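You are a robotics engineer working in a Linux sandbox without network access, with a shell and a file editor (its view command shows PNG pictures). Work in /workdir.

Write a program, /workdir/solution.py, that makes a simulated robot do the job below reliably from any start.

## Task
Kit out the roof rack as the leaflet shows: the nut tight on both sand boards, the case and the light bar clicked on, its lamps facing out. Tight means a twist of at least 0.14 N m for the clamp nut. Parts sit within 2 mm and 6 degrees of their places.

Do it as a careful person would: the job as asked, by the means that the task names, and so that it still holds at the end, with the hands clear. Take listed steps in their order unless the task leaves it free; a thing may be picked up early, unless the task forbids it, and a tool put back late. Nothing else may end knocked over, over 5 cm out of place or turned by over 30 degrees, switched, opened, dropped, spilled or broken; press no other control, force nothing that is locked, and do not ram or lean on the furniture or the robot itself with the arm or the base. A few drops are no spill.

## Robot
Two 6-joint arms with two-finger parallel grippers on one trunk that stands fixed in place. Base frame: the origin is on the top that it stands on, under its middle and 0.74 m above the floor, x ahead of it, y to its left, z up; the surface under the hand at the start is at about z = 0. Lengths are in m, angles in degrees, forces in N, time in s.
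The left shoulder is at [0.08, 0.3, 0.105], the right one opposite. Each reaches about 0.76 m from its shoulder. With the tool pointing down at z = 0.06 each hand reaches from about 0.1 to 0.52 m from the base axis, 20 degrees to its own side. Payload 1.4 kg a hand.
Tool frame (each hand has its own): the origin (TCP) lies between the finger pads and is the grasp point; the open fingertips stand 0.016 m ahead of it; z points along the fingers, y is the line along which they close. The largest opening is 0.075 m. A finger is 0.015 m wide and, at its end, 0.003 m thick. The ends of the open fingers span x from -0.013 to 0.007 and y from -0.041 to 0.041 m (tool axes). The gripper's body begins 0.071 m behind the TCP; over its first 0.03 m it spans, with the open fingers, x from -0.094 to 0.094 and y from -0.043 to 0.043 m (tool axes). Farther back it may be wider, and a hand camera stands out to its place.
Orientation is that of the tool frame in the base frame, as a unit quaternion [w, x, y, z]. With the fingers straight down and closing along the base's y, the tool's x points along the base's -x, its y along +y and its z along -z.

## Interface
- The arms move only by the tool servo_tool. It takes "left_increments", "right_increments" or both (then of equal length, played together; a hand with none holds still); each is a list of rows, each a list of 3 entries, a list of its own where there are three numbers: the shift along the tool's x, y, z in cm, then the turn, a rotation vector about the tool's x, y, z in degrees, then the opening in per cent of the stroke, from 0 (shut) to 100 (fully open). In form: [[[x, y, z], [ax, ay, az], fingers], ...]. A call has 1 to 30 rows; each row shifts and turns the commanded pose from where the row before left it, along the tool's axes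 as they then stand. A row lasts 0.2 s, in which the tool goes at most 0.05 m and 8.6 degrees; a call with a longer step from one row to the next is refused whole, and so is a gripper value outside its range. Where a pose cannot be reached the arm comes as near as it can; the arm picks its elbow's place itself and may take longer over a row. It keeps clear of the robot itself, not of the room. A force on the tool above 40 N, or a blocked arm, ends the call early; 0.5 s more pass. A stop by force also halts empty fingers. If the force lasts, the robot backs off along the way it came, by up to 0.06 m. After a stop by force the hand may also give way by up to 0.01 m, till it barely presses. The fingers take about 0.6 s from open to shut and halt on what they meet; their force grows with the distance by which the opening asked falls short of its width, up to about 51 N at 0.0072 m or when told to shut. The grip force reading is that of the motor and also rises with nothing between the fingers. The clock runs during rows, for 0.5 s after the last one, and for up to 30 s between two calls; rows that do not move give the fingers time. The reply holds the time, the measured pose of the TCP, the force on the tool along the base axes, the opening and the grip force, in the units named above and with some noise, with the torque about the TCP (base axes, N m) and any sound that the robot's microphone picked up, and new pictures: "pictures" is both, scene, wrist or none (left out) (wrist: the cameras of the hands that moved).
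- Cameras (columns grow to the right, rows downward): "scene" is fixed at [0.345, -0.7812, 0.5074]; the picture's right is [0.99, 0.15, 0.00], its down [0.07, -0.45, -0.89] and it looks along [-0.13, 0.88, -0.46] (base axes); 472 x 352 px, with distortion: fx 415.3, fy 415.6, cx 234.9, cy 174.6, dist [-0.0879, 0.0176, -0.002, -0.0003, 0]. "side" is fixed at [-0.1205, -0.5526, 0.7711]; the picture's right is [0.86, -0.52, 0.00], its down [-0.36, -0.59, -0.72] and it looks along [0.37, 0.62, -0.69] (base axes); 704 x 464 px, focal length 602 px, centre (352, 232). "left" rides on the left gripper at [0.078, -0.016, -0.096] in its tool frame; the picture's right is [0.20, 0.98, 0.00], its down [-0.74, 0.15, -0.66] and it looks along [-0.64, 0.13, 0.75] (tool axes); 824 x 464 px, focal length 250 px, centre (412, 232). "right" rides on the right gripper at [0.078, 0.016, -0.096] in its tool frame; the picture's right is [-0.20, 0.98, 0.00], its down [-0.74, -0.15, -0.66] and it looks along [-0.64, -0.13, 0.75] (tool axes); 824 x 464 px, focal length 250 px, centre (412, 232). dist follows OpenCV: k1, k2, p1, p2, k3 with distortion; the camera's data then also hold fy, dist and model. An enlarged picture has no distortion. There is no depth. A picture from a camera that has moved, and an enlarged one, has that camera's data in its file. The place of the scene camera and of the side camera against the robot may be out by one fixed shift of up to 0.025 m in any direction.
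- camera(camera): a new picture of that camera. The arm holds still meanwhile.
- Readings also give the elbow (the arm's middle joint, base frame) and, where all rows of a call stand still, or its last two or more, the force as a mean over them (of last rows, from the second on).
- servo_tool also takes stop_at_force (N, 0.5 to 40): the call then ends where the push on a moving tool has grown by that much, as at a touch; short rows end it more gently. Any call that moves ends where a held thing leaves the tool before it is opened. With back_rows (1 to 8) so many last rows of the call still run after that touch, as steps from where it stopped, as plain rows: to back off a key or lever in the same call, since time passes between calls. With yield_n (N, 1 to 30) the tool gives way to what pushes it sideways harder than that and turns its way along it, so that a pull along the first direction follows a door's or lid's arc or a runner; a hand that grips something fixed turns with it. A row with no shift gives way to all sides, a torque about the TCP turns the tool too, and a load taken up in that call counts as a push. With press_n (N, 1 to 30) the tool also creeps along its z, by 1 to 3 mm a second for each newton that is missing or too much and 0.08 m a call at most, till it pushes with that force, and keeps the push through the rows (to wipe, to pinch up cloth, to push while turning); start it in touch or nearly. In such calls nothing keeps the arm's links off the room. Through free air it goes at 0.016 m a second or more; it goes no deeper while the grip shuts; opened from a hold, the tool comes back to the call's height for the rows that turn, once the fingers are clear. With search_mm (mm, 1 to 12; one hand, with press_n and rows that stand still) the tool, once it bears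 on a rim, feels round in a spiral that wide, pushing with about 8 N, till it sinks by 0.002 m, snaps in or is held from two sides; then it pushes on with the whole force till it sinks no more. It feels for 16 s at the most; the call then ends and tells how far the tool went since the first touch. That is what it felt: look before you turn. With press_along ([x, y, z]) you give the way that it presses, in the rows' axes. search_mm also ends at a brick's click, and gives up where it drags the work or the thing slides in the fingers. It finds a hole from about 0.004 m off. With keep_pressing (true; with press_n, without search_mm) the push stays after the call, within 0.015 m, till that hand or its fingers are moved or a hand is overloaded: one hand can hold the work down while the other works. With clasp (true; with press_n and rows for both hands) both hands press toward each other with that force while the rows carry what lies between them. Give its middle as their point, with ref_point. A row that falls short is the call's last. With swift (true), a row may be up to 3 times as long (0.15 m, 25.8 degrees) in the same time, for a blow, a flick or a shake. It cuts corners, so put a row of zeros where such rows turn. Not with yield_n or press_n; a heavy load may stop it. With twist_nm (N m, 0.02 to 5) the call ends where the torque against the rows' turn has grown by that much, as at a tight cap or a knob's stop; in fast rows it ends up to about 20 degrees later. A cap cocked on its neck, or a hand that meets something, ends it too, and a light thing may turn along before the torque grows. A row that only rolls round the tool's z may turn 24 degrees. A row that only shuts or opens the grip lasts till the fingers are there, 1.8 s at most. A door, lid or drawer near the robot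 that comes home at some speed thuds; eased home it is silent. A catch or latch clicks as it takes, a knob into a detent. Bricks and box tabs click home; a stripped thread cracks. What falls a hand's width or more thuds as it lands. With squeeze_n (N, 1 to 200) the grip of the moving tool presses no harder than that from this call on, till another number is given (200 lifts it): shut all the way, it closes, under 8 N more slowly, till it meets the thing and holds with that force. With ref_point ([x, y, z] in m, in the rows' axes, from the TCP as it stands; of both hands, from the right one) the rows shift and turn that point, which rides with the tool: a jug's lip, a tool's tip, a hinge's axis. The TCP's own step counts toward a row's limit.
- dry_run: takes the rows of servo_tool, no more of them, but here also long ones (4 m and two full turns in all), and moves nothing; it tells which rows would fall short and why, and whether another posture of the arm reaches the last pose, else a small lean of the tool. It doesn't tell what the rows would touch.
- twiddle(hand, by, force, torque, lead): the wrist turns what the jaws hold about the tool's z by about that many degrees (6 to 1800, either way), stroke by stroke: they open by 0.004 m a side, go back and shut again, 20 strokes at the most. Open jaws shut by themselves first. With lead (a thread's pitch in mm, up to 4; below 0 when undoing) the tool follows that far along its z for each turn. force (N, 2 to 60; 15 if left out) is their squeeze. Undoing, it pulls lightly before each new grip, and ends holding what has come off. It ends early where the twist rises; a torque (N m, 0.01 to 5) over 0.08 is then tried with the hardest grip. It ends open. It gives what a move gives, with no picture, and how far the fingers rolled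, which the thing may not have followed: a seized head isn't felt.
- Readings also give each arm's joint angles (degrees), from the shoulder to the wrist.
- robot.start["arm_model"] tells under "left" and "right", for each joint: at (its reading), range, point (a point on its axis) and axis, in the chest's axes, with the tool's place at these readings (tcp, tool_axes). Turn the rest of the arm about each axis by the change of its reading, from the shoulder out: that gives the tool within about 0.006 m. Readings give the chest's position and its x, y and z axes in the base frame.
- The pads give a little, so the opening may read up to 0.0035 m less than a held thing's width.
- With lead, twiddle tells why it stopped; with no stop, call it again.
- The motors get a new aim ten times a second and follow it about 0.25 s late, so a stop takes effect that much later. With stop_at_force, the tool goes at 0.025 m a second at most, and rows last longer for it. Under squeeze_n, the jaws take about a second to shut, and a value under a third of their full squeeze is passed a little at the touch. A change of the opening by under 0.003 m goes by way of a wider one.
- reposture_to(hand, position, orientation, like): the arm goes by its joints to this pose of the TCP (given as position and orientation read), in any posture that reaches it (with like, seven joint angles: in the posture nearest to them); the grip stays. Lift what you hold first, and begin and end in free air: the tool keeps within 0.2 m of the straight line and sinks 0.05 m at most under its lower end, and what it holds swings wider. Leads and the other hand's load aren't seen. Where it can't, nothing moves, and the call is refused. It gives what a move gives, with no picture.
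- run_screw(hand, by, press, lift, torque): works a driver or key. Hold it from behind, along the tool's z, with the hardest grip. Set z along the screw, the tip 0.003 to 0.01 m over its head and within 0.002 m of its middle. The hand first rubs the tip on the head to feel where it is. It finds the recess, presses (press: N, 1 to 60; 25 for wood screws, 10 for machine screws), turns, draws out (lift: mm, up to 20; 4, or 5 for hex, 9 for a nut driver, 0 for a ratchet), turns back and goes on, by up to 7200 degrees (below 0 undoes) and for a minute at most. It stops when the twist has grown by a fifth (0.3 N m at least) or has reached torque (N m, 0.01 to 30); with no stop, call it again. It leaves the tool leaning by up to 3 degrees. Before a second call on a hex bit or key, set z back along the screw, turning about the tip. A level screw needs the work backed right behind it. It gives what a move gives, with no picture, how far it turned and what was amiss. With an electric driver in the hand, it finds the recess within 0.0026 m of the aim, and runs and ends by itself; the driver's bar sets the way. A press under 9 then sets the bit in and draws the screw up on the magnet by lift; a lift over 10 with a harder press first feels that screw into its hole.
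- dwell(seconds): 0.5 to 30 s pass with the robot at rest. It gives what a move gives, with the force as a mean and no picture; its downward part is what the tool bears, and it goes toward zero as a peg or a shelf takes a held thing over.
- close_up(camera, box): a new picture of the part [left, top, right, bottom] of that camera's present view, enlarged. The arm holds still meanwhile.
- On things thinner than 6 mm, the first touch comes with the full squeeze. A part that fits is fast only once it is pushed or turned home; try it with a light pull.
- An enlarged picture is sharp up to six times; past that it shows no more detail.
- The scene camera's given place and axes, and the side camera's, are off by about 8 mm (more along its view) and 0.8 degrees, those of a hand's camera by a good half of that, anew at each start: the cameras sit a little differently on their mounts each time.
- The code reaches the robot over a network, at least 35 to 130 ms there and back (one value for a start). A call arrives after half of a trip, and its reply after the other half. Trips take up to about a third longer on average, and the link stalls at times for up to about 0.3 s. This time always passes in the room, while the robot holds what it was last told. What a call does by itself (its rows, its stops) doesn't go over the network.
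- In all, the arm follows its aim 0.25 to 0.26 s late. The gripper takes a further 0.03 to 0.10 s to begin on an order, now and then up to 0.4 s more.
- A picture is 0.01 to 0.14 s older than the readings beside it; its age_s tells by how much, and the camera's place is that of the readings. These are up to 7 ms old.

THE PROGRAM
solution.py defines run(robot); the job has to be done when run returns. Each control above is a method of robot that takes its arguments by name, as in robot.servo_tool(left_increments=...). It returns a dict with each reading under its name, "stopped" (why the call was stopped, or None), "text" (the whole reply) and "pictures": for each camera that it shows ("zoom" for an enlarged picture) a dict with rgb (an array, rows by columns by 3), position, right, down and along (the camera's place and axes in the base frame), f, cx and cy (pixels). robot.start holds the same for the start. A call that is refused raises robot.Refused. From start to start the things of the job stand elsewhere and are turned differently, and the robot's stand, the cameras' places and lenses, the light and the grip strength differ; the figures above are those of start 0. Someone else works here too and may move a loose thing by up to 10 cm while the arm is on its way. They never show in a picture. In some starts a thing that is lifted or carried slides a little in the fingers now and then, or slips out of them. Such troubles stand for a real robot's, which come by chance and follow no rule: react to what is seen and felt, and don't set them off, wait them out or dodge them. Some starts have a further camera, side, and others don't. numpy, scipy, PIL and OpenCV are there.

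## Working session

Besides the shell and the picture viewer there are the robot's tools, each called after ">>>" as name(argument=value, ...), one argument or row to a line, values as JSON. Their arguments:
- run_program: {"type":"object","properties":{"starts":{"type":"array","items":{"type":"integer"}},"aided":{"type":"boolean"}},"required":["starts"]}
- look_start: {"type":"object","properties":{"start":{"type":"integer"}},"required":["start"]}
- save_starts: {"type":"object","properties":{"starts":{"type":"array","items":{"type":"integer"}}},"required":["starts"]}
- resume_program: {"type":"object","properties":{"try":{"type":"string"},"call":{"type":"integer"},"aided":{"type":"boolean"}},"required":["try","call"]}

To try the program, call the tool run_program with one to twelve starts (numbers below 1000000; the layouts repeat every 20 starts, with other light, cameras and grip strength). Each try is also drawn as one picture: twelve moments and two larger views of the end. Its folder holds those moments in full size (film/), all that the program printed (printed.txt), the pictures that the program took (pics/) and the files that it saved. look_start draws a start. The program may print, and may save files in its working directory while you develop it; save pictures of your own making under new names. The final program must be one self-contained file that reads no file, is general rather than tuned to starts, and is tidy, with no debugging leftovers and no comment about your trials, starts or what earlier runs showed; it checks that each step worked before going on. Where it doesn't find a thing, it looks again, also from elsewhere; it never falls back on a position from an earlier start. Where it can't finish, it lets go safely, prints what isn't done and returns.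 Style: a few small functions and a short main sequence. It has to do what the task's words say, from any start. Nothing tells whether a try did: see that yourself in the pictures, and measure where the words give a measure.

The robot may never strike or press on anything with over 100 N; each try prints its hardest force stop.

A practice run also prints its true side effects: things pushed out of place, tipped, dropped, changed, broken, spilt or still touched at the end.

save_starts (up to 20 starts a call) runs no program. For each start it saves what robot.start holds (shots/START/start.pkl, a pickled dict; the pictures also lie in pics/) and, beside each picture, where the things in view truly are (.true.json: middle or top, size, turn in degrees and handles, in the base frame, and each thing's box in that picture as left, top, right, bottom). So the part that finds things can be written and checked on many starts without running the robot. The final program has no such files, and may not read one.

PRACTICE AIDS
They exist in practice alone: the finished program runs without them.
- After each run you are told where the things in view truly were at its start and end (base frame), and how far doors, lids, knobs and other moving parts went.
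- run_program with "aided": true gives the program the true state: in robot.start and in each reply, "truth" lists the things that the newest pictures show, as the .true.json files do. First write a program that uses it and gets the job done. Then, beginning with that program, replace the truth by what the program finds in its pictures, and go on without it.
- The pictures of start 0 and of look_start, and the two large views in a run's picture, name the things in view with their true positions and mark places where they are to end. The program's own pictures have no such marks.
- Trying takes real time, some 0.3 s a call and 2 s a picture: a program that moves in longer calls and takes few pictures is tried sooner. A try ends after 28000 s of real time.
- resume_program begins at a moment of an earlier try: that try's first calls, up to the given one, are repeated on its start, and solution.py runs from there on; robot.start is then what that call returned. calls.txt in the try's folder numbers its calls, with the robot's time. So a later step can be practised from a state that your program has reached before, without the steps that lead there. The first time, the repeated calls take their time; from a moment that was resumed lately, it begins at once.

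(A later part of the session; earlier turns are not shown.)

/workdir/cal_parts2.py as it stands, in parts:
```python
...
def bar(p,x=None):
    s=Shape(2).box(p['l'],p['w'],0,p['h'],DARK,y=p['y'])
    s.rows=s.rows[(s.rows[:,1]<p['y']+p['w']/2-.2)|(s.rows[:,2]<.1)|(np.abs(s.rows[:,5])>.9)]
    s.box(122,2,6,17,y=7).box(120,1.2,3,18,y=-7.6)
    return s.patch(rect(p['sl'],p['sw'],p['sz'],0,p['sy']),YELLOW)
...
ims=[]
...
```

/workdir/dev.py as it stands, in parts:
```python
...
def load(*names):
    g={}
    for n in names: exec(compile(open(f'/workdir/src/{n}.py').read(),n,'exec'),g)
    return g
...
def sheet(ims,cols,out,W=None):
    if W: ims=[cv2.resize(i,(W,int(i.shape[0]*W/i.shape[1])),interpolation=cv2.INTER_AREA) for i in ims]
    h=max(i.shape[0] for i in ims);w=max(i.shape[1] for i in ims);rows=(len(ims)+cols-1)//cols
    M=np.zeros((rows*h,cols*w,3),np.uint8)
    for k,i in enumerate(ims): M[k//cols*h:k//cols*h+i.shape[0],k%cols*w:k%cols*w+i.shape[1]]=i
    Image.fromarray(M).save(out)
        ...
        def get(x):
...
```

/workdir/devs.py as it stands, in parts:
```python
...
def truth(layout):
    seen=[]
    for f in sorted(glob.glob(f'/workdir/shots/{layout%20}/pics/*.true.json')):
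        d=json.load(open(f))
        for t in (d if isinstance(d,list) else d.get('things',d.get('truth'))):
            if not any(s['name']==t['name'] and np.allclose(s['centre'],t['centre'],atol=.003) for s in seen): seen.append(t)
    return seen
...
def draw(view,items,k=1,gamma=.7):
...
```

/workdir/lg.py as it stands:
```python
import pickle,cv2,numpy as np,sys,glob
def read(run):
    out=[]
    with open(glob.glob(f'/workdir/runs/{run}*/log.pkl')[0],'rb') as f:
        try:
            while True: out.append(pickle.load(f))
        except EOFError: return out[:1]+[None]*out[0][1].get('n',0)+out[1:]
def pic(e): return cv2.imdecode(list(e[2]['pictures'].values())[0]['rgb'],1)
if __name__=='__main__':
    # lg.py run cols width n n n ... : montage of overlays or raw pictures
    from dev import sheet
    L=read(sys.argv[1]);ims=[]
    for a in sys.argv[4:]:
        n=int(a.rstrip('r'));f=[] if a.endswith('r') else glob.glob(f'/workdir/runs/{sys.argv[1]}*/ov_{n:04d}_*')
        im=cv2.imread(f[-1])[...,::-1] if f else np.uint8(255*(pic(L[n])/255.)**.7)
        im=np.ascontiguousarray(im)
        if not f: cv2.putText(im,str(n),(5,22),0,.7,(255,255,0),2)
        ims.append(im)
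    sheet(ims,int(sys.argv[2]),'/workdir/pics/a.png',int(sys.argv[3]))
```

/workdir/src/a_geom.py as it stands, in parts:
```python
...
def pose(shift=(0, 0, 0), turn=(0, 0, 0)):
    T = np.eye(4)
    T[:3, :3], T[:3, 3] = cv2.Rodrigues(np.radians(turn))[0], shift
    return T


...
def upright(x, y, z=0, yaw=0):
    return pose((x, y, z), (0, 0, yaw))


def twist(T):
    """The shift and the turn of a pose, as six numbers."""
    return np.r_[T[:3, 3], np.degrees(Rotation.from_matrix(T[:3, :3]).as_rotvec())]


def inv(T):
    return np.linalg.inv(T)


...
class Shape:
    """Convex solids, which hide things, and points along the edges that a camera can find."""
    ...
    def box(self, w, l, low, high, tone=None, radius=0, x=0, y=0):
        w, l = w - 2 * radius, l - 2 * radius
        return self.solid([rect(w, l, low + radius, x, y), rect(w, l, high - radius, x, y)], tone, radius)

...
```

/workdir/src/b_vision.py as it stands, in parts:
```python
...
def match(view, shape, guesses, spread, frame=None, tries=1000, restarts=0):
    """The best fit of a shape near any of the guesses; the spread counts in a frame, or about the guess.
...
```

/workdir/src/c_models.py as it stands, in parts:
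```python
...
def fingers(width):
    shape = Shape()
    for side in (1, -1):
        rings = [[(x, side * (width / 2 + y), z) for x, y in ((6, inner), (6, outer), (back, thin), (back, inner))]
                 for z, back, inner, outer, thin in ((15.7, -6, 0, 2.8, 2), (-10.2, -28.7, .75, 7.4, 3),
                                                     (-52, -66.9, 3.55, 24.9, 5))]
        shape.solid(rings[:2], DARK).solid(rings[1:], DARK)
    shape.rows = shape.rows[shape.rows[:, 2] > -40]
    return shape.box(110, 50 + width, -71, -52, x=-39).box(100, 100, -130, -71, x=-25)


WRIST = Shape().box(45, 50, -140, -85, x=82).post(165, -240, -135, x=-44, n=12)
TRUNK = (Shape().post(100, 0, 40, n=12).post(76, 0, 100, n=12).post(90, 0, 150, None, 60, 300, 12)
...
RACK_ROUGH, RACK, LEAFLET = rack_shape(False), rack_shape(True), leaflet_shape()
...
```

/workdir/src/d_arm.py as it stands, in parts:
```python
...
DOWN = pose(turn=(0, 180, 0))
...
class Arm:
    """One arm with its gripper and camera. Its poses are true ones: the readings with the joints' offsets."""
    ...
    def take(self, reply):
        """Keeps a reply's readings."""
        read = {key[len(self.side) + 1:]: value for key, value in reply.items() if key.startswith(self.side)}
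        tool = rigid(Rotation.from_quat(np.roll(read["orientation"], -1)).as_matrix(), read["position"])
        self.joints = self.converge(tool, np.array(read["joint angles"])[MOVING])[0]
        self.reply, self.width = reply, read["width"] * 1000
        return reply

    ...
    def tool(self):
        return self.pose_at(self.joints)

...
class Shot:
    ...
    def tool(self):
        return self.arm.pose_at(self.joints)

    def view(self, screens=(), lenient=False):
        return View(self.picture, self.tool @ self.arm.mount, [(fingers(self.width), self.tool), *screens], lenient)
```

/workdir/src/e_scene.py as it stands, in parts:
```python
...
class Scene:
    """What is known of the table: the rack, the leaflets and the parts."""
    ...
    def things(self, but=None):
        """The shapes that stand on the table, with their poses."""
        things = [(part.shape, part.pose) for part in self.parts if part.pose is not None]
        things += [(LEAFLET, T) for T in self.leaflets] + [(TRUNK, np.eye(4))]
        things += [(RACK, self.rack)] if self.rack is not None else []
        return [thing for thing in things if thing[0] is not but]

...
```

View /workdir/pics/a.png

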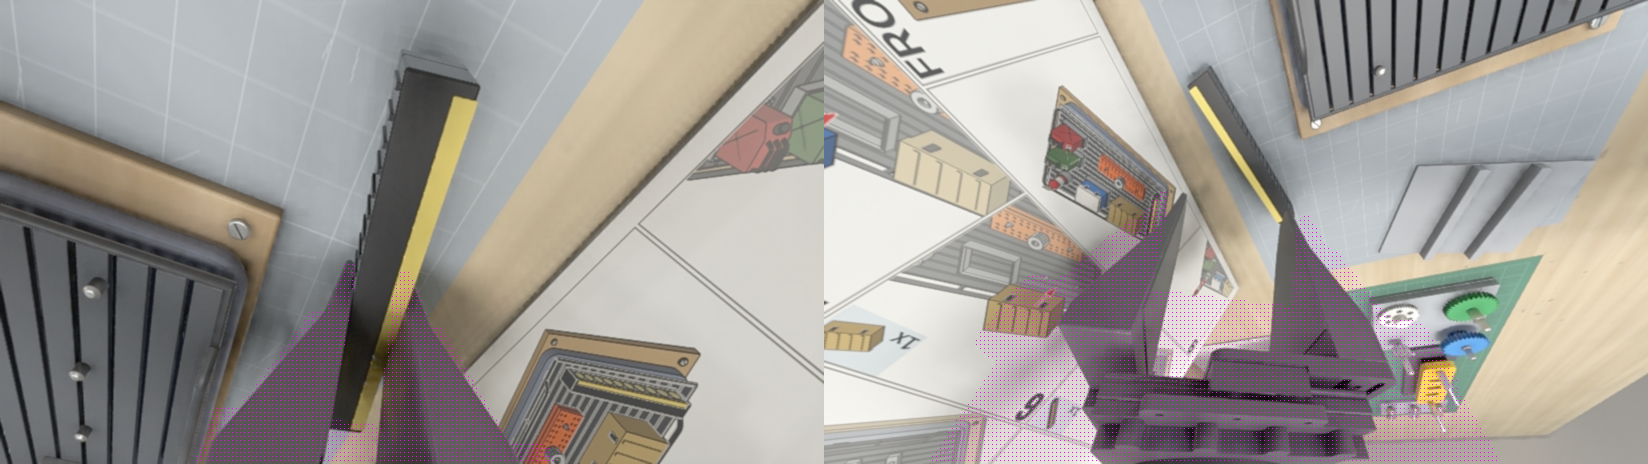

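```bash
cd /workdir && for d in runs/009_* runs/007_*; do echo $d $(ls -l --time-style=full-iso $d/pics | sed -n '2p;$p' | awk '{print substr($7,1,8)}') $(ls -l --time-style=full-iso $d/calls.txt | awk '{print substr($7,1,8)}'); done; grep -h 'rack share' runs/010*/log.txt runs/018*/log.txt | sed 's/  */ /g' | cut -c1-100; grep -h 'load share' runs/018*/log.txt | sed 's/  */ /g' | cut -c1-110; nproc; free -g
```

```text
runs/009_start21 00:00:00 00:00:00 00:00:00
runs/009_start22 00:00:00 00:00:00 00:00:00
runs/009_start25 00:00:00 00:00:00 00:00:00
runs/009_start26 00:00:00 00:00:00 00:00:00
runs/009_start28 00:00:00 00:00:00 00:00:00
runs/009_start32 00:00:00 00:00:00 00:00:00
runs/009_start37 00:00:00 00:00:00 00:00:00
runs/009_start39 00:00:00 00:00:00 00:00:00
runs/007_start13 00:00:00 00:00:00 00:00:00
runs/007_start9 00:00:00 00:00:00 00:00:00
[72|402s] rack share 0.92 n 424 [-0.9 1.8 2.1 0.1 0.4 -0.3]
[79|421s] rack share 0.91 n 424 [-0.6 0.7 1.7 0.2 0.3 0.1]
[86|439s] rack share 0.93 n 416 [-0.9 0.9 1.1 0.1 0.3 0.2]
[93|460s] rack share 0.93 n 425 [-0.6 0.9 1.3 0.1 0.3 0.2]
[100|482s] rack share 0.92 n 419 [-0.4 0.8 1.6 0.2 0.4 0.1]
[107|504s] rack share 0.92 n 423 [-0.5 1. 1.7 0.2 0.3 0.2]
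[117|554s] rack share 0.90 n 354 [-0.3 1.1 1.7 0.3 0.3 0.1]
[168|58s] rack share 0.87 n 621 [-0.5 -0.9 1.5 -0.4 -0.2 0.1]
[173|75s] rack share 0.85 n 583 [-0.7 -1. 1.4 -0.3 -0.3 0.1]
[184|114s] rack share 0.94 n 626 [-1.6 -0.8 0.2 -0.4 0.2 0.3]
[297|421s] rack share 0.93 n 527 [-1.8 -1.6 0.4 -0.3 0.3 0.1]
[318|487s] rack share 0.89 n 315 [-4.8 -0.7 -1.1 0.5 0. 0.1]
[323|499s] rack share 0.73 n 285 [-4.8 3.7 0.8 -0.3 1.4 -0.6]
[328|513s] rack share 0.76 n 296 [-4.9 3.8 0.6 -0.4 1.3 -0.7]
[333|530s] rack share 0.76 n 309 [-5.3 4.1 1. -0.5 1.4 -0.7]
[340|551s] rack share 0.74 n 351 [-6.8 0.5 0. -0. 0.6 -0.5]
[385|685s] rack share 0.96 n 413 [ 0.1 0.5 -0.9 -0.1 -0.5 0.1]
[391|701s] rack share 0.95 n 392 [-0.5 0.6 -0.7 0.1 -0.4 0. ]
[397|713s] rack share 0.92 n 442 [-1.1 1. 0.1 0.2 -0.3 0.1]
[426|785s] rack share 0.80 n 315 [ 0.4 1.3 -0.3 0. -0.2 0.3]
[430|795s] rack share 0.84 n 308 [-0.7 0.5 -0.3 0.2 -0.2 0. ]
[438|812s] rack share 0.89 n 359 [-1.3 0.7 0.3 0.2 -0.2 0.1]
[457|862s] rack share 0.82 n 278 [-0.7 -1.2 0. 0.1 0.1 0.2]
[463|878s] rack share 0.86 n 267 [ 0.1 -0.8 -0.8 -0. 0.3 -0.1]
[472|917s] rack share 0.83 n 299 [ 1.2 -0.5 0.7 0.1 -0.2 0. ]
[165|45s] load share 0.80 n 48 tool in part [ -0.1 -0.5 17.4 0.2 0.2 -90. ] w 18.5
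[167|55s] load share 0.81 n 49 tool in part [ -0.1 -0.5 17.4 0.1 0.3 -89.9] w 18.5
[172|72s] load share 0.79 n 47 tool in part [ -0.1 -0.6 17.2 0.2 0.2 -90. ] w 18.5
[315|471s] load share 0.93 n 90 tool in part [ 1.6 -0.1 17.6 0.6 0.5 0.6] w 15.3
[317|484s] load share 0.91 n 88 tool in part [ 1.6 -0.2 17.8 0.6 0.7 0.6] w 15.3
[322|497s] load share 0.95 n 92 tool in part [ 1.8 -0.3 18.6 0.5 -1.1 0.1] w 15.3
[327|511s] load share 0.91 n 93 tool in part [-1.1 -0.3 18.4 -0.2 1.8 0.7] w 15.3
[332|527s] load share 0.92 n 94 tool in part [ 0.5 -0.3 17.7 -2. 7.2 1.8] w 15.3
[382|674s] load share 0.90 n 30 tool in part [-0.4 -0.2 36.1 -0.5 0.3 0.1] w 16.2
[384|682s] load share 0.94 n 31 tool in part [-0. -0.2 36. -0.4 0.6 -0.2] w 16.2
[390|699s] load share 0.99 n 32 tool in part [ 0.2 -0.3 35.9 -0.5 0.9 -0.1] w 16.2
[423|769s] load share 0.95 n 31 tool in part [ 0.6 -0.2 33.3 0. 0. -0.8] w 16.0
[425|783s] load share 0.97 n 31 tool in part [ 1.2 -0.3 33. -0.1 0.6 -1. ] w 15.9
[429|793s] load share 0.93 n 30 tool in part [ 1.3 -0.3 32.7 -0.1 0.6 -1. ] w 15.9
[454|846s] load share 0.89 n 27 tool in part [ -0.6 -0.1 34.9 0.9 -0.5 -180. ] w 12.6
[456|859s] load share 0.78 n 23 tool in part [ -0.7 -0.2 34.7 0.2 0.3 -180. ] w 12.6
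[462|876s] load share 0.76 n 23 tool in part [ -0.5 -0.2 35. 0. 0.1 -180. ] w 12.6
2
               total        used        free      shared  buff/cache   available
Mem:               3           0           3           0           0           3
Swap:              0           0           0
```

```bash
cd /workdir && python3 - <<'EOF'
import re
p='src/c_models.py';s=open(p).read()
s=s.replace("""    return shape.box(110, 50 + width, -71, -52, x=-39).box(100, 100, -130, -71, x=-25)
""","""    return shape.box(100, 100, -130, -71, x=-25)
""")
s=s.replace("""(-52, -66.9, 3.55, 24.9, 5))]""","""(-71, -84.3, 4.8, 32.9, 6))]""")
s=s.replace("WRIST = Shape().box(45, 50, -140, -85, x=82)","WRIST = Shape().box(110, 125, -71, -55, x=-39).box(45, 50, -140, -85, x=82)")
open(p,'w').write(s)
EOF
cat > bench.py <<'EOF'
from devs import *
import lg
def unpack(r):
    r=dict(r);r['pictures']={k:{**p,'rgb':cv2.imdecode(p['rgb'],1)} for k,p in r.get('pictures',{}).items()};return r
class Bench:
    def __init__(s,run,snap):
        s.L=lg.read(run);d=glob.glob(f'/workdir/runs/{run}*')[0]
        class R: start=unpack(s.L[0][2])
        s.scene=Scene([Arm(R,'right'),Arm(R,'left')]);s.restore(f'{d}/snap_{snap}.pkl')
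    def restore(s,f):
        st=pickle.load(open(f,'rb'));vars(s.scene).update(st['scene'])
        for o,d in zip(s.scene.arms+s.scene.parts,st['arms']+st['parts']): vars(o).update(d)
    def shot(s,n):
        e=s.L[n];arm=[a for a in s.scene.arms if a.side==e[1]['camera']][0]
        k=n
        while k>0 and not (s.L[k] and s.L[k][0]=='servo_tool' and arm.side+'_increments' in s.L[k][1]): k-=1
        arm.take(s.L[k][2]);return arm.shot(list(unpack(e[2])['pictures'].values())[0])
EOF
cat > t17.py <<'EOF'
from bench import *
B=Bench('018',298);bar=B.scene.parts[3];ims=[]
for n in (315,317,322,327,332):
    sh=B.shot(n);v=sh.view(lenient=True);G=sh.tool@inv(upright(0,0,21.7)@DOWN)
    f=match(v,bar.shape,[G],(4,.7,4,1.5,8,1.5),sh.tool,restarts=120)
    print(n,round(f.share,2),round(f.support),twist(inv(f.pose)@sh.tool@DOWN));ims.append(draw(v,[(bar.shape,f.pose)])[:,250:550])
sheet([cv2.resize(i,None,fx=1.3,fy=1.3,interpolation=cv2.INTER_CUBIC) for i in ims],5,'pics/a.png')
EOF
python3 t17.py
```

```text
315 0.92 99 [ 1.  -0.1 17.7  0.5 -0.   0.5]
317 0.9 99 [ 1.5 -0.3 18.2 -0.2  0.7  0.6]
322 0.87 95 [ 1.5 -0.3 18.2 -0.2  0.7  0.6]
327 0.93 102 [ 1.2 -0.4 19.  -0.   1.3  0.7]
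332 0.92 95 [-1.3 -0.4 18.8  0.1 -0.5  0.2]
```

View /workdir/pics/a.png

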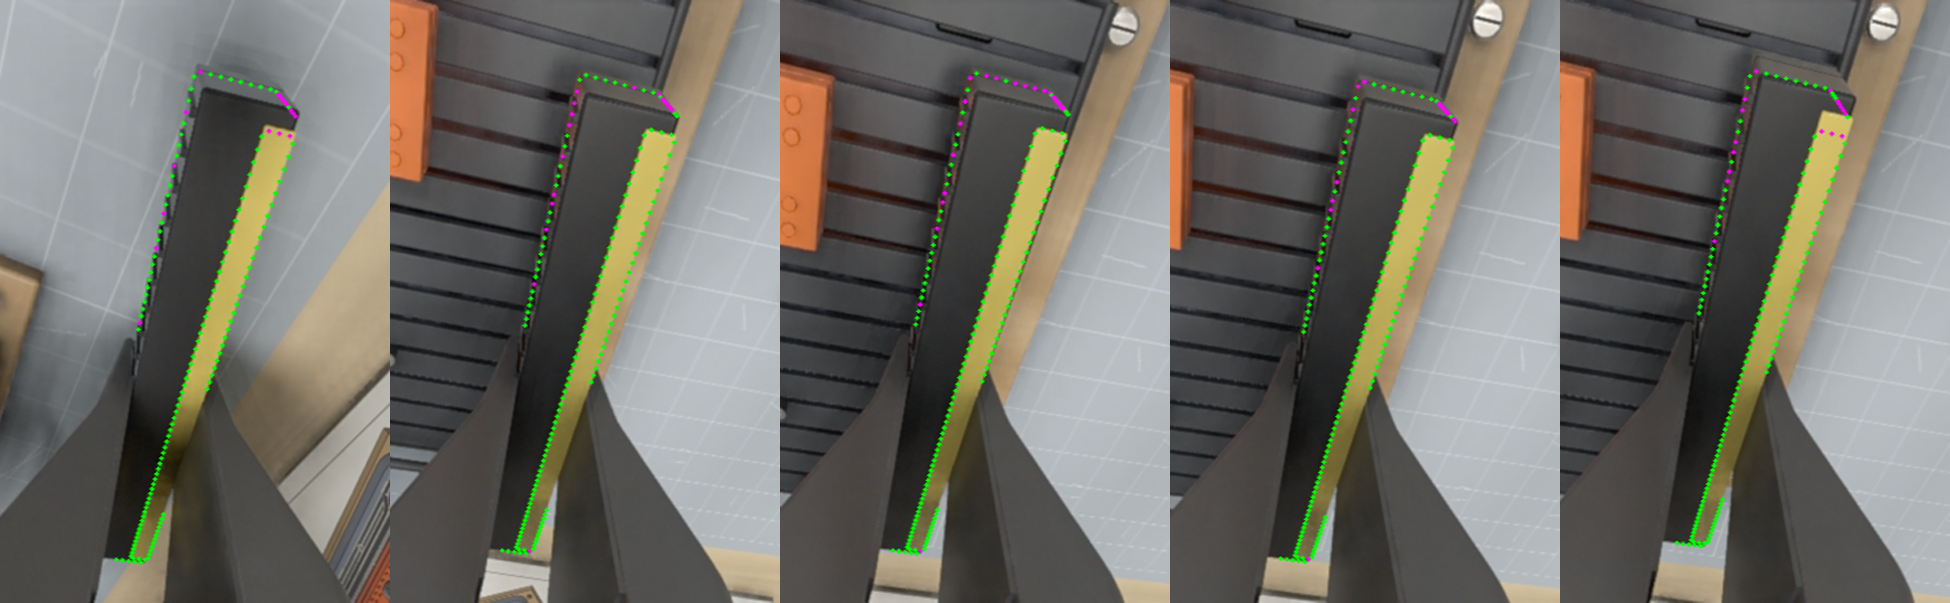

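```bash
cd /workdir && cat > t18.py <<'EOF'
from bench import *
L=lg.read('018');ims=[]
for n,(x,y) in ((315,(380,35)),(303,(355,90)),(332,(380,30)),(301,(295,70)),(341,(380,30)),(315,(310,350)),(303,(300,344)),(341,(310,344))):
    im=lg.pic(L[n])[y:y+120,x:x+120];ims.append(cv2.resize(np.uint8(255*(im/255.)**.5),None,fx=4,fy=4,interpolation=cv2.INTER_CUBIC))
sheet(ims,4,'pics/a.png')
EOF
python3 t18.py; ls pics | head -80
```

```text
a.jpg
a.png
a21.png
a28.png
b.png
c.png
m_left0.png
m_left1.png
m_right0.png
m_right1.png
m_scene0.png
m_scene1.png
m_side0.png
m_side1.png
```

View /workdir/pics/a.png

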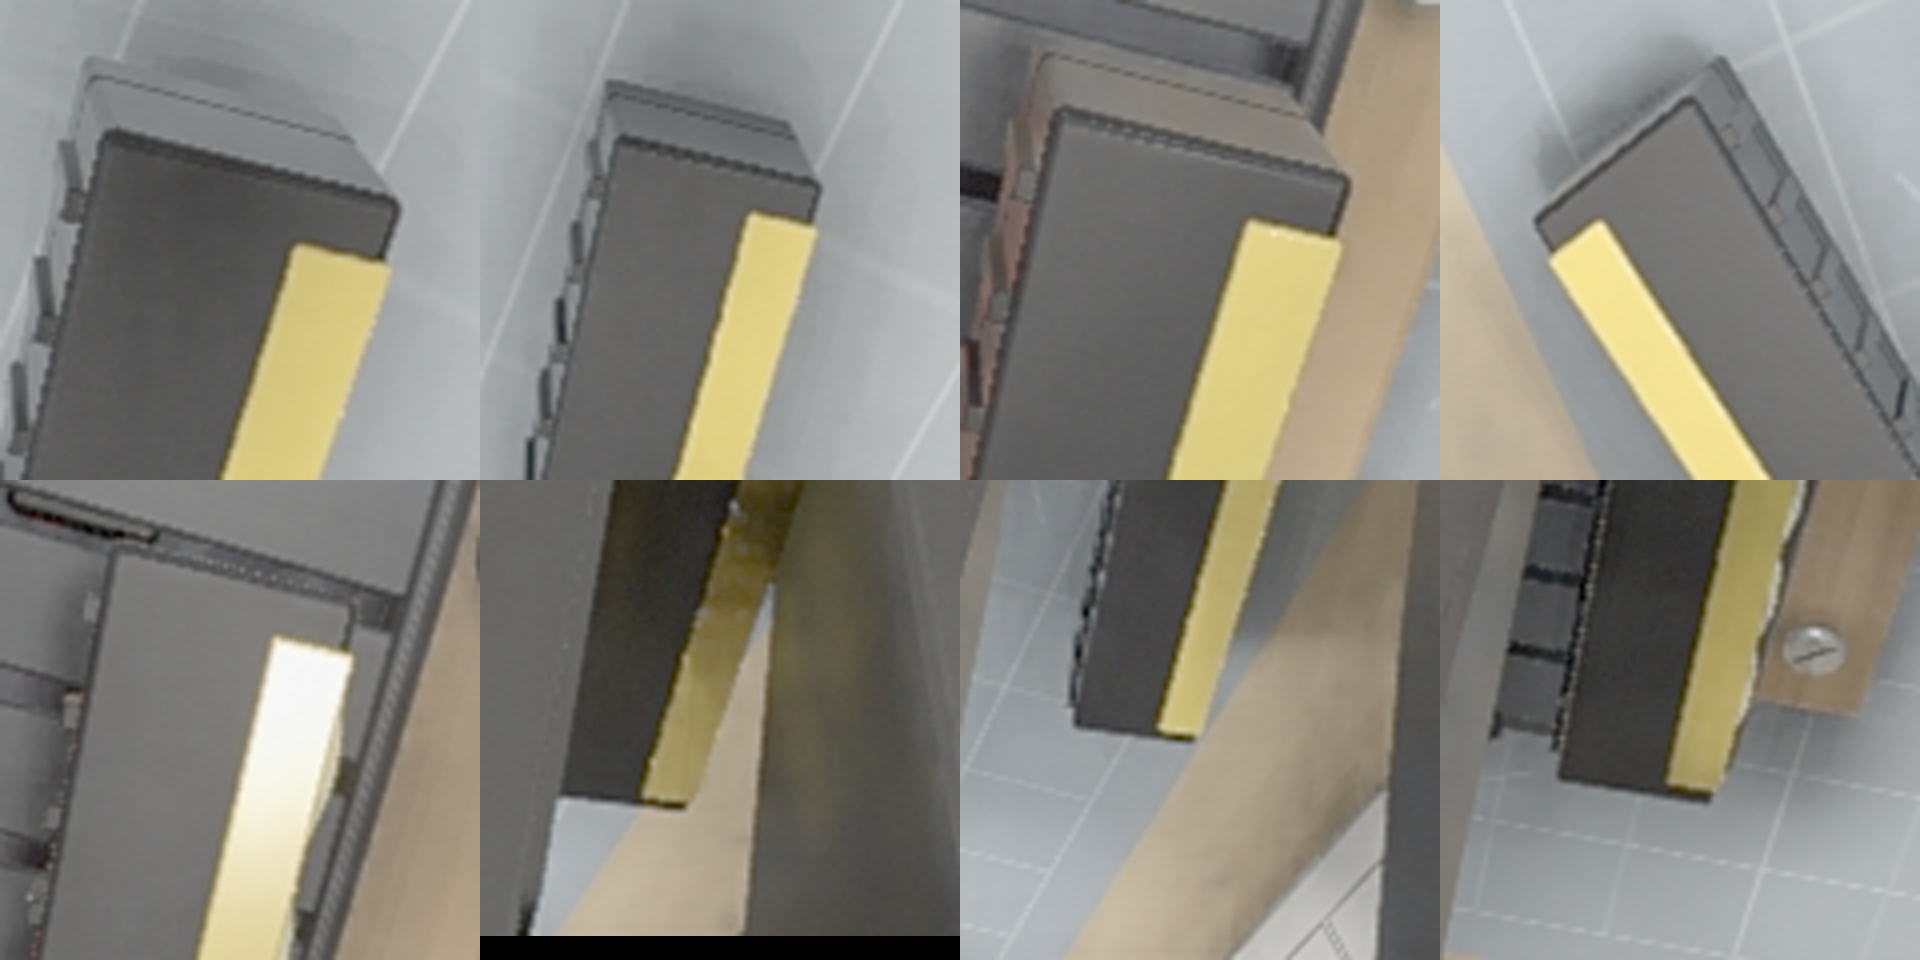

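```bash
cd /workdir && python3 - <<'EOF'
import pickle,glob
for f in sorted(glob.glob('shots/*/start.pkl')):
    s=pickle.load(open(f,'rb'));print(f.split('/')[1],{k:(round(p['f']),'dist' in p, p['rgb'].shape[:2]) for k,p in s['pictures'].items() if k in('left','right')},end=' | ')
EOF
cat cal_parts2.py | head -60; cat > t19.py <<'EOF'
from bench import *
B=Bench('018',298);sc=B.scene;bar=sc.parts[3];ims=[];near=sc.rack@bar.place;bar.pose=None
for n in (318,323,328,333,340):
    sh=B.shot(n);G=sh.tool@inv(upright(1.5,0,18)@DOWN)
    v=sh.view(sc.things(RACK)+[(bar.shape,G if n<340 else upright(-8,0,6)@near)]);fr=upright(*near[:3,3]);t=time.time()
    f=match(v,RACK,[sc.rack],(4,4,3,1.2,1.2,1.5),fr,restarts=30)
    print(n,round(f.share,2),round(f.support),twist(inv(near)@f.pose@inv(sc.rack)@near),round(time.time()-t,1));ims.append(draw(v,[(RACK,f.pose)]))
sheet(ims[1::3],2,'pics/a.png')
EOF
python3 t19.py
```

```text
0 {'right': (250, False, (464, 824)), 'left': (250, False, (464, 824))} | 1 {'right': (250, False, (464, 824)), 'left': (250, False, (464, 824))} | 10 {'right': (250, False, (464, 824)), 'left': (250, False, (464, 824))} | 11 {'right': (250, False, (464, 824)), 'left': (250, False, (464, 824))} | 12 {'right': (250, False, (464, 824)), 'left': (250, False, (464, 824))} | 13 {'right': (250, False, (464, 824)), 'left': (250, False, (464, 824))} | 14 {'right': (250, False, (464, 824)), 'left': (250, False, (464, 824))} | 15 {'right': (250, False, (464, 824)), 'left': (250, False, (464, 824))} | 16 {'right': (250, False, (464, 824)), 'left': (250, False, (464, 824))} | 17 {'right': (250, False, (464, 824)), 'left': (250, False, (464, 824))} | 18 {'right': (250, False, (464, 824)), 'left': (250, False, (464, 824))} | 19 {'right': (250, False, (464, 824)), 'left':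 (250, False, (464, 824))} | 2 {'right': (250, False, (464, 824)), 'left': (250, False, (464, 824))} | 3 {'right': (250, False, (464, 824)), 'left': (250, False, (464, 824))} | 4 {'right': (250, False, (464, 824)), 'left': (250, False, (464, 824))} | 5 {'right': (250, False, (464, 824)), 'left': (250, False, (464, 824))} | 6 {'right': (250, False, (464, 824)), 'left': (250, False, (464, 824))} | 7 {'right': (250, False, (464, 824)), 'left': (250, False, (464, 824))} | 8 {'right': (250, False, (464, 824)), 'left': (250, False, (464, 824))} | 9 {'right': (250, False, (464, 824)), 'left': (250, False, (464, 824))} | from cal_rack import *
import cal_parts as cp
def upright_rect(w,z0,z1,x,y): return np.array([(x-w/2,y,z0),(x+w/2,y,z0),(x+w/2,y,z1),(x-w/2,y,z1)])
def cool(p,x=None):
    s=Shape(1.5).box(p['l'],p['w'],0,p['h'],BLUE,p['r']).box(p['L'],p['W'],p['z'],p['H'],LIGHT,p['R'])
    for x in(-1,1): s.patch(upright_rect(p['kw'],p['k0'],p['k1'],x*p['kx'],-p['ky']),DARK,(0,-1,0))
    return s
def case(p,x=None):
    s=Shape(2).box(p['l'],p['w'],0,p['z'],YELLOW,p['r']).box(p['L'],p['W'],p['z'],p['H'],YELLOW,p['R'])
    for x in(-1,1):
        for y in(-1,1): s.patch(upright_rect(p['kw'],p['k0'],p['k1'],x*p['kx'],y*p['ky']),DARK,(0,y,0))
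    return s
def ext(p,x=None):
    s=Shape(1.5).solid([circle(p['d0'],0),circle(p['d'],p['z0']),circle(p['d'],p['z1']),circle(p['d2'],p['z2']),circle(p['d3'],p['z3'])],RED)
    s.rows=s.rows[(s.rows[:,2]<13)|(s.rows[:,2]>26.7)]
    s.hoop(p['d'],p['b0'],1,RED).hoop(p['d'],p['b1'],-1,RED).post(5.6,35,41.5,n=8)
    return s.box(p['hl'],p['hw'],p['h0'],p['h1'],DARK,x=p['hx'])
def bar(p,x=None):
    s=Shape(2).box(p['l'],p['w'],0,p['h'],DARK,y=p['y'])
    s.rows=s.rows[(s.rows[:,1]<p['y']+p['w']/2-.2)|(s.rows[:,2]<.1)|(np.abs(s.rows[:,5])>.9)]
    s.box(122,2,6,17,y=7).box(120,1.2,3,18,y=-7.6)
    return s.patch(rect(p['sl'],p['sw'],p['sz'],0,p['sy']),YELLOW)
SPEC={'model cool box':(cool,dict(l=42.6,w=30.9,h=27,r=1.2,L=45,W=33,z=25.4,H=32.2,R=2.2,kw=6,k0=20,k1=29,kx=12.5,ky=17),['h'],0),
 'model cargo case':(case,dict(l=70.5,w=44.4,z=22,r=1.3,L=71.8,W=45.7,H=30.25,R=2.3,kw=5.7,k0=16.6,k1=27.3,kx=20,ky=23.3),['z'],0),
 'model extinguisher':(ext,dict(d0=13,d=13.9,z0=.7,z1=30.3,d2=12,z2=34,d3=6,z3=36.5,b0=14,b1=25.7,hl=9.7,hw=2.2,h0=42.9,h1=44.3,hx=2),['z0','z2','z3'],0),
 'light bar':(bar,dict(l=128,w=14,h=21,y=-.5,sl=124,sw=5.3,sy=4.3,sz=21.3),['y'],90)}
ims=[]
for name,(mk,par,fixed,dy) in SPEC.items():
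    obs=[];sh=mk(par)
    for r in('007_start13','007_start9'):
        L=pickle.load(open(f'runs/{r}/log.pkl','rb'));X={h:mount(L[0][1],h) for h in('left','right')}
        for i,(t,o) in enumerate(L):
            if not isinstance(t,tuple) or t[0]!=name: continue
            h=t[1];W=toolpose(L[i-1][1],h);v=View(o['pictures']['zoom'],W@X[h],[(fingers(75),W)]);c=np.array(t[2]['centre'])*1000
            sp=np.array([8,8,3,.8,.8,1.5]);best=[]
            for fl in(0,180) if 'cool' in name else (0,):
                T0=upright(c[0],c[1],t[2]['foot_top_z'][0]*1000,t[2]['yaw']+dy+fl)
                T,s=search(v,sh,T0,sp*[1,1,1,0,0,1],10,2000);T,q=refine([v],sh,T,T0,sp,(12,8,4));l=Outline(v,sh,T);best.append((round((2*q-1)*l.weight.sum()),fl,T,T0))
            if 'cool' in name: print([b[:2] for b in best])
            q,fl,T,T0=best[0];obs.append(dict(views=[(v,0)],T=T,prior=T0,spread=sp,fl=fl))
    pr={'model cool box':{'L':(45,.1)},'model cargo case':{'L':(72,.1)},'model extinguisher':{'d':(14,.05)},'light bar':{'l':(128,.1)}}.get(name)
    print(name);par=calibrate2(g,mk,par,[k for k in par if k not in fixed],obs,reaches=(4,4,3,2,2,1.5,1.5),sig=2,prior=pr)
    print('   ',[float(round(refine([o['views'][0][0]],mk(par),o['T'],o['prior'],o['spread'],(2,))[1],2)) for o in obs],'dz',[float(round(twist(inv(o['prior'])@o['T'])[2],1)) for o in obs])
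    for o in (obs[0],obs[2]):
        v=o['views'][0][0];im=draw(g,v,[(mk(par),o['T'])]);ims.append(im[:,182:642])
sheet(ims,4,'pics/a.png',400)
318 0.86 315 [-5.1  0.6 -0.2  0.2  0.6 -0.2] 1.1
323 0.84 315 [-4.1  1.7 -1.  -0.   0.6 -0.1] 1.3
328 0.83 312 [-4.3  0.7 -1.2  0.3  0.3  0.3] 1.6
333 0.84 333 [-4.7  1.4 -0.8  0.1  0.5  0.1] 1.6
340 0.78 361 [-6.8  0.5 -0.  -0.   0.7 -0.5] 2.1
```

View /workdir/pics/a.png

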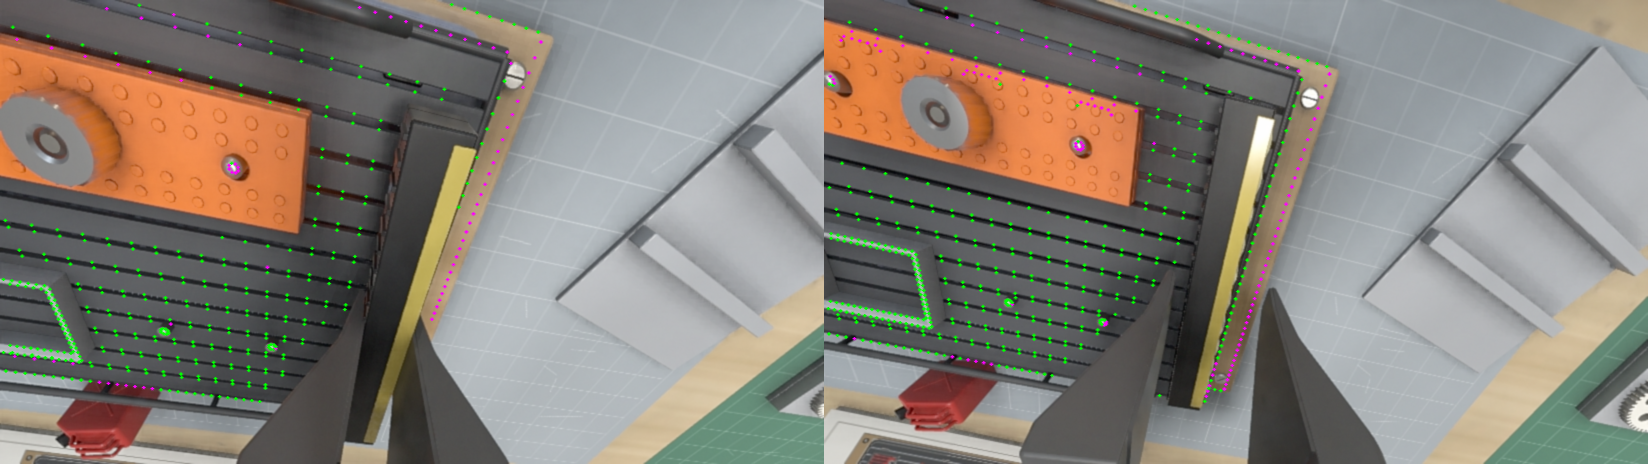

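```bash
cd /workdir && python3 - <<'EOF'
from devs import *
for t in truth(0): print({k:v for k,v in t.items() if k not in('box',)})
EOF
cat cal_rack2.py | head -50; python3 lg.py 018 2 824 168r 184r 385r 457r
```

```text
{'name': 'sand board', 'centre': [0.297, 0.311, 0.017], 'size': [0.112, 0.032, 0.006], 'yaw': -18.0, 'tilt': 0, 'foot_top_z': [0.014, 0.02]}
{'name': 'sand board', 'centre': [0.279, 0.256, 0.017], 'size': [0.112, 0.032, 0.006], 'yaw': -18.0, 'tilt': 0, 'foot_top_z': [0.014, 0.02]}
{'name': 'model jerry can', 'centre': [0.447, -0.009, 0.024], 'size': [0.036, 0.017, 0.047], 'yaw': 104.0, 'tilt': 0, 'foot_top_z': [0.0, 0.047]}
{'name': 'model jerry can', 'centre': [0.393, -0.25, 0.024], 'size': [0.036, 0.017, 0.047], 'yaw': -67.0, 'tilt': 0, 'foot_top_z': [0.0, 0.047]}
{'name': 'model extinguisher', 'centre': [0.501, -0.27, 0.022], 'size': [0.014, 0.014, 0.044], 'yaw': -62.0, 'tilt': 0, 'foot_top_z': [0.0, 0.044]}
{'name': 'model cool box', 'centre': [0.327, -0.2, 0.016], 'size': [0.045, 0.033, 0.032], 'yaw': -1.0, 'tilt': 0, 'foot_top_z': [0.0, 0.032]}
{'name': 'clamp nut', 'centre': [0.122, 0.054, 0.006], 'size': [0.02, 0.02, 0.012], 'yaw': 157.0, 'tilt': 0, 'foot_top_z': [0.0, 0.012]}
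{'name': 'model cargo case', 'centre': [0.245, -0.274, 0.015], 'size': [0.072, 0.046, 0.03], 'yaw': -170.0, 'tilt': 0, 'foot_top_z': [0.0, 0.03]}
{'name': 'light bar', 'centre': [0.457, 0.157, 0.011], 'size': [0.016, 0.128, 0.021], 'yaw': -169.0, 'tilt': 0, 'foot_top_z': [0.0, 0.021]}
{'name': 'board rest', 'centre': [0.288, 0.283, 0.007], 'size': [0.132, 0.1, 0.014], 'yaw': -18.0, 'tilt': 0, 'foot_top_z': [0.0, 0.014]}
{'name': 'spur gear', 'centre': [0.351, 0.422, 0.02], 'size': [0.047, 0.047, 0.016], 'yaw': -90.0, 'tilt': 0, 'foot_top_z': [0.012, 0.028]}
{'name': 'output gear', 'centre': [0.275, 0.422, 0.027], 'size': [0.053, 0.054, 0.042], 'yaw': -90.0, 'tilt': 0, 'foot_top_z': [0.006, 0.048]}
{'name': 'gear block', 'centre': [0.313, 0.46, 0.006], 'size': [0.132, 0.132, 0.012], 'yaw': -90.0, 'tilt': 0, 'foot_top_z': [0.0, 0.012]}
{'name': 'input gear', 'centre': [0.351, 0.498, 0.032], 'size': [0.024, 0.023, 0.052], 'yaw': -90.0, 'tilt': 0, 'foot_top_z': [0.006, 0.058]}
{'name': 'idler gear', 'centre': [0.275, 0.498, 0.027], 'size': [0.053, 0.054, 0.042], 'yaw': -90.0, 'tilt': 0, 'foot_top_z': [0.006, 0.048]}
{'name': 'thumb nut', 'centre': [0.423, 0.53, 0.006], 'size': [0.02, 0.02, 0.012], 'yaw': -90.0, 'tilt': 0, 'foot_top_z': [0.0, 0.012]}
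from cal_rack import *
par,obs,X=pickle.load(open('rackcal.pkl','rb'))
def make2(p,x=None):
    s=Shape(2)
    for k in 'ABC':
        k2='A' if k=='B' else k;w,l=p[k2+'w'],p[k2+'l'];x,y,z=p[k+'x'],p[k+'y'],p[k2+'z']
        s.patch(rect(w,l,z,x,y),LIGHT).patch(rect(w-2*p[k2+'t'],l-2*p[k2+'t'],z-p['ch'],x,y),DARK).box(w,l,p['dz'],z-2,x=x,y=y)
    s.patch(circle(p['ringd'],p['ringz'],p['ringx'],p['ringy']),LIGHT).patch(circle(p['ringi'],p['ringz']-p['ch'],p['ringx'],p['ringy']),DARK).post(21.5,30,38,x=90,y=-118,n=8)
    for y in(-38,0,38):
        s.patch(rect(p['padw'],p['padl'],p['padz'],0,y),LIGHT).post(7,p['padz'],56 if y==0 else 48,y=y,n=8).box(25,13,30,33.9,y=y)
    s.spacing=6
    for k in range(-6,7):
        for sg in(1,-1):
            x=p['dx']+k*p['pitch']+sg*p['gap']/2
            s.edge(np.array([x,-135,p['dz']]),np.array([x,95,p['dz']]),(0,0,1),(sg,0,0),DARK)
    s.spacing=3
    s.box(p['dw'],p['dl'],p['dlow'],p['dz']-.01,DARK,x=p['dx'],y=p['dy'])
    s.box(p['pw'],p['pl'],p['plow'],p['ptop'],YELLOW,x=p['px'],y=p['py'])
    s.box(150,240,8,26,x=42,y=-20)
    s.spacing=1
    for i in '1234': s.patch(circle(p['pegd'],p['pegz'],p['x'+i],p['y'+i],12),LIGHT)
    s.patch(circle(p['studd'],p['studz'],p['sx'],p['sy'],12),LIGHT)
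    for y in(-38,38): s.patch(circle(p['pind'],p['pinz'],0,y,12),LIGHT)
    return s
par.update(ch=1,dz=30,dx=42,dy=-20,dw=160,dl=250,dlow=26,pitch=11.43,gap=2,pw=184,pl=280,plow=0,ptop=6,px=42,py=-22,pegd=3.5,pegz=34.4,x1=78,y1=2,x2=78,y2=46,x3=84,y3=92,x4=0,y4=92,studd=5,studz=56.7,sx=0,sy=0,pind=3.5,pinz=48.5)
O=[dict(views=[(View(p,c,[(fingers(75),o['W'])] if o['W'] is not None else []),0) for p,c in zip(o['pics'],o['cams'])],T=o['T'],prior=o['T'],spread=np.array([6,6,6,2,2,2])) for o in obs]
from scipy.optimize import minimize
par=calibrate2(g,make2,par,[k for k in par if k not in('padz',)],O,reaches=(8,8,6,6,4,3,2,2),sig=4)
pickle.dump((par,[o['T'] for o in O]),open('rackcal2.pkl','wb'))
sheet([draw(g,O[i]['views'][j][0],[(make2(par),O[i]['T'])]) for i,j in((1,0),(3,1),(6,1),(18,1))],2,'pics/a.png')
```

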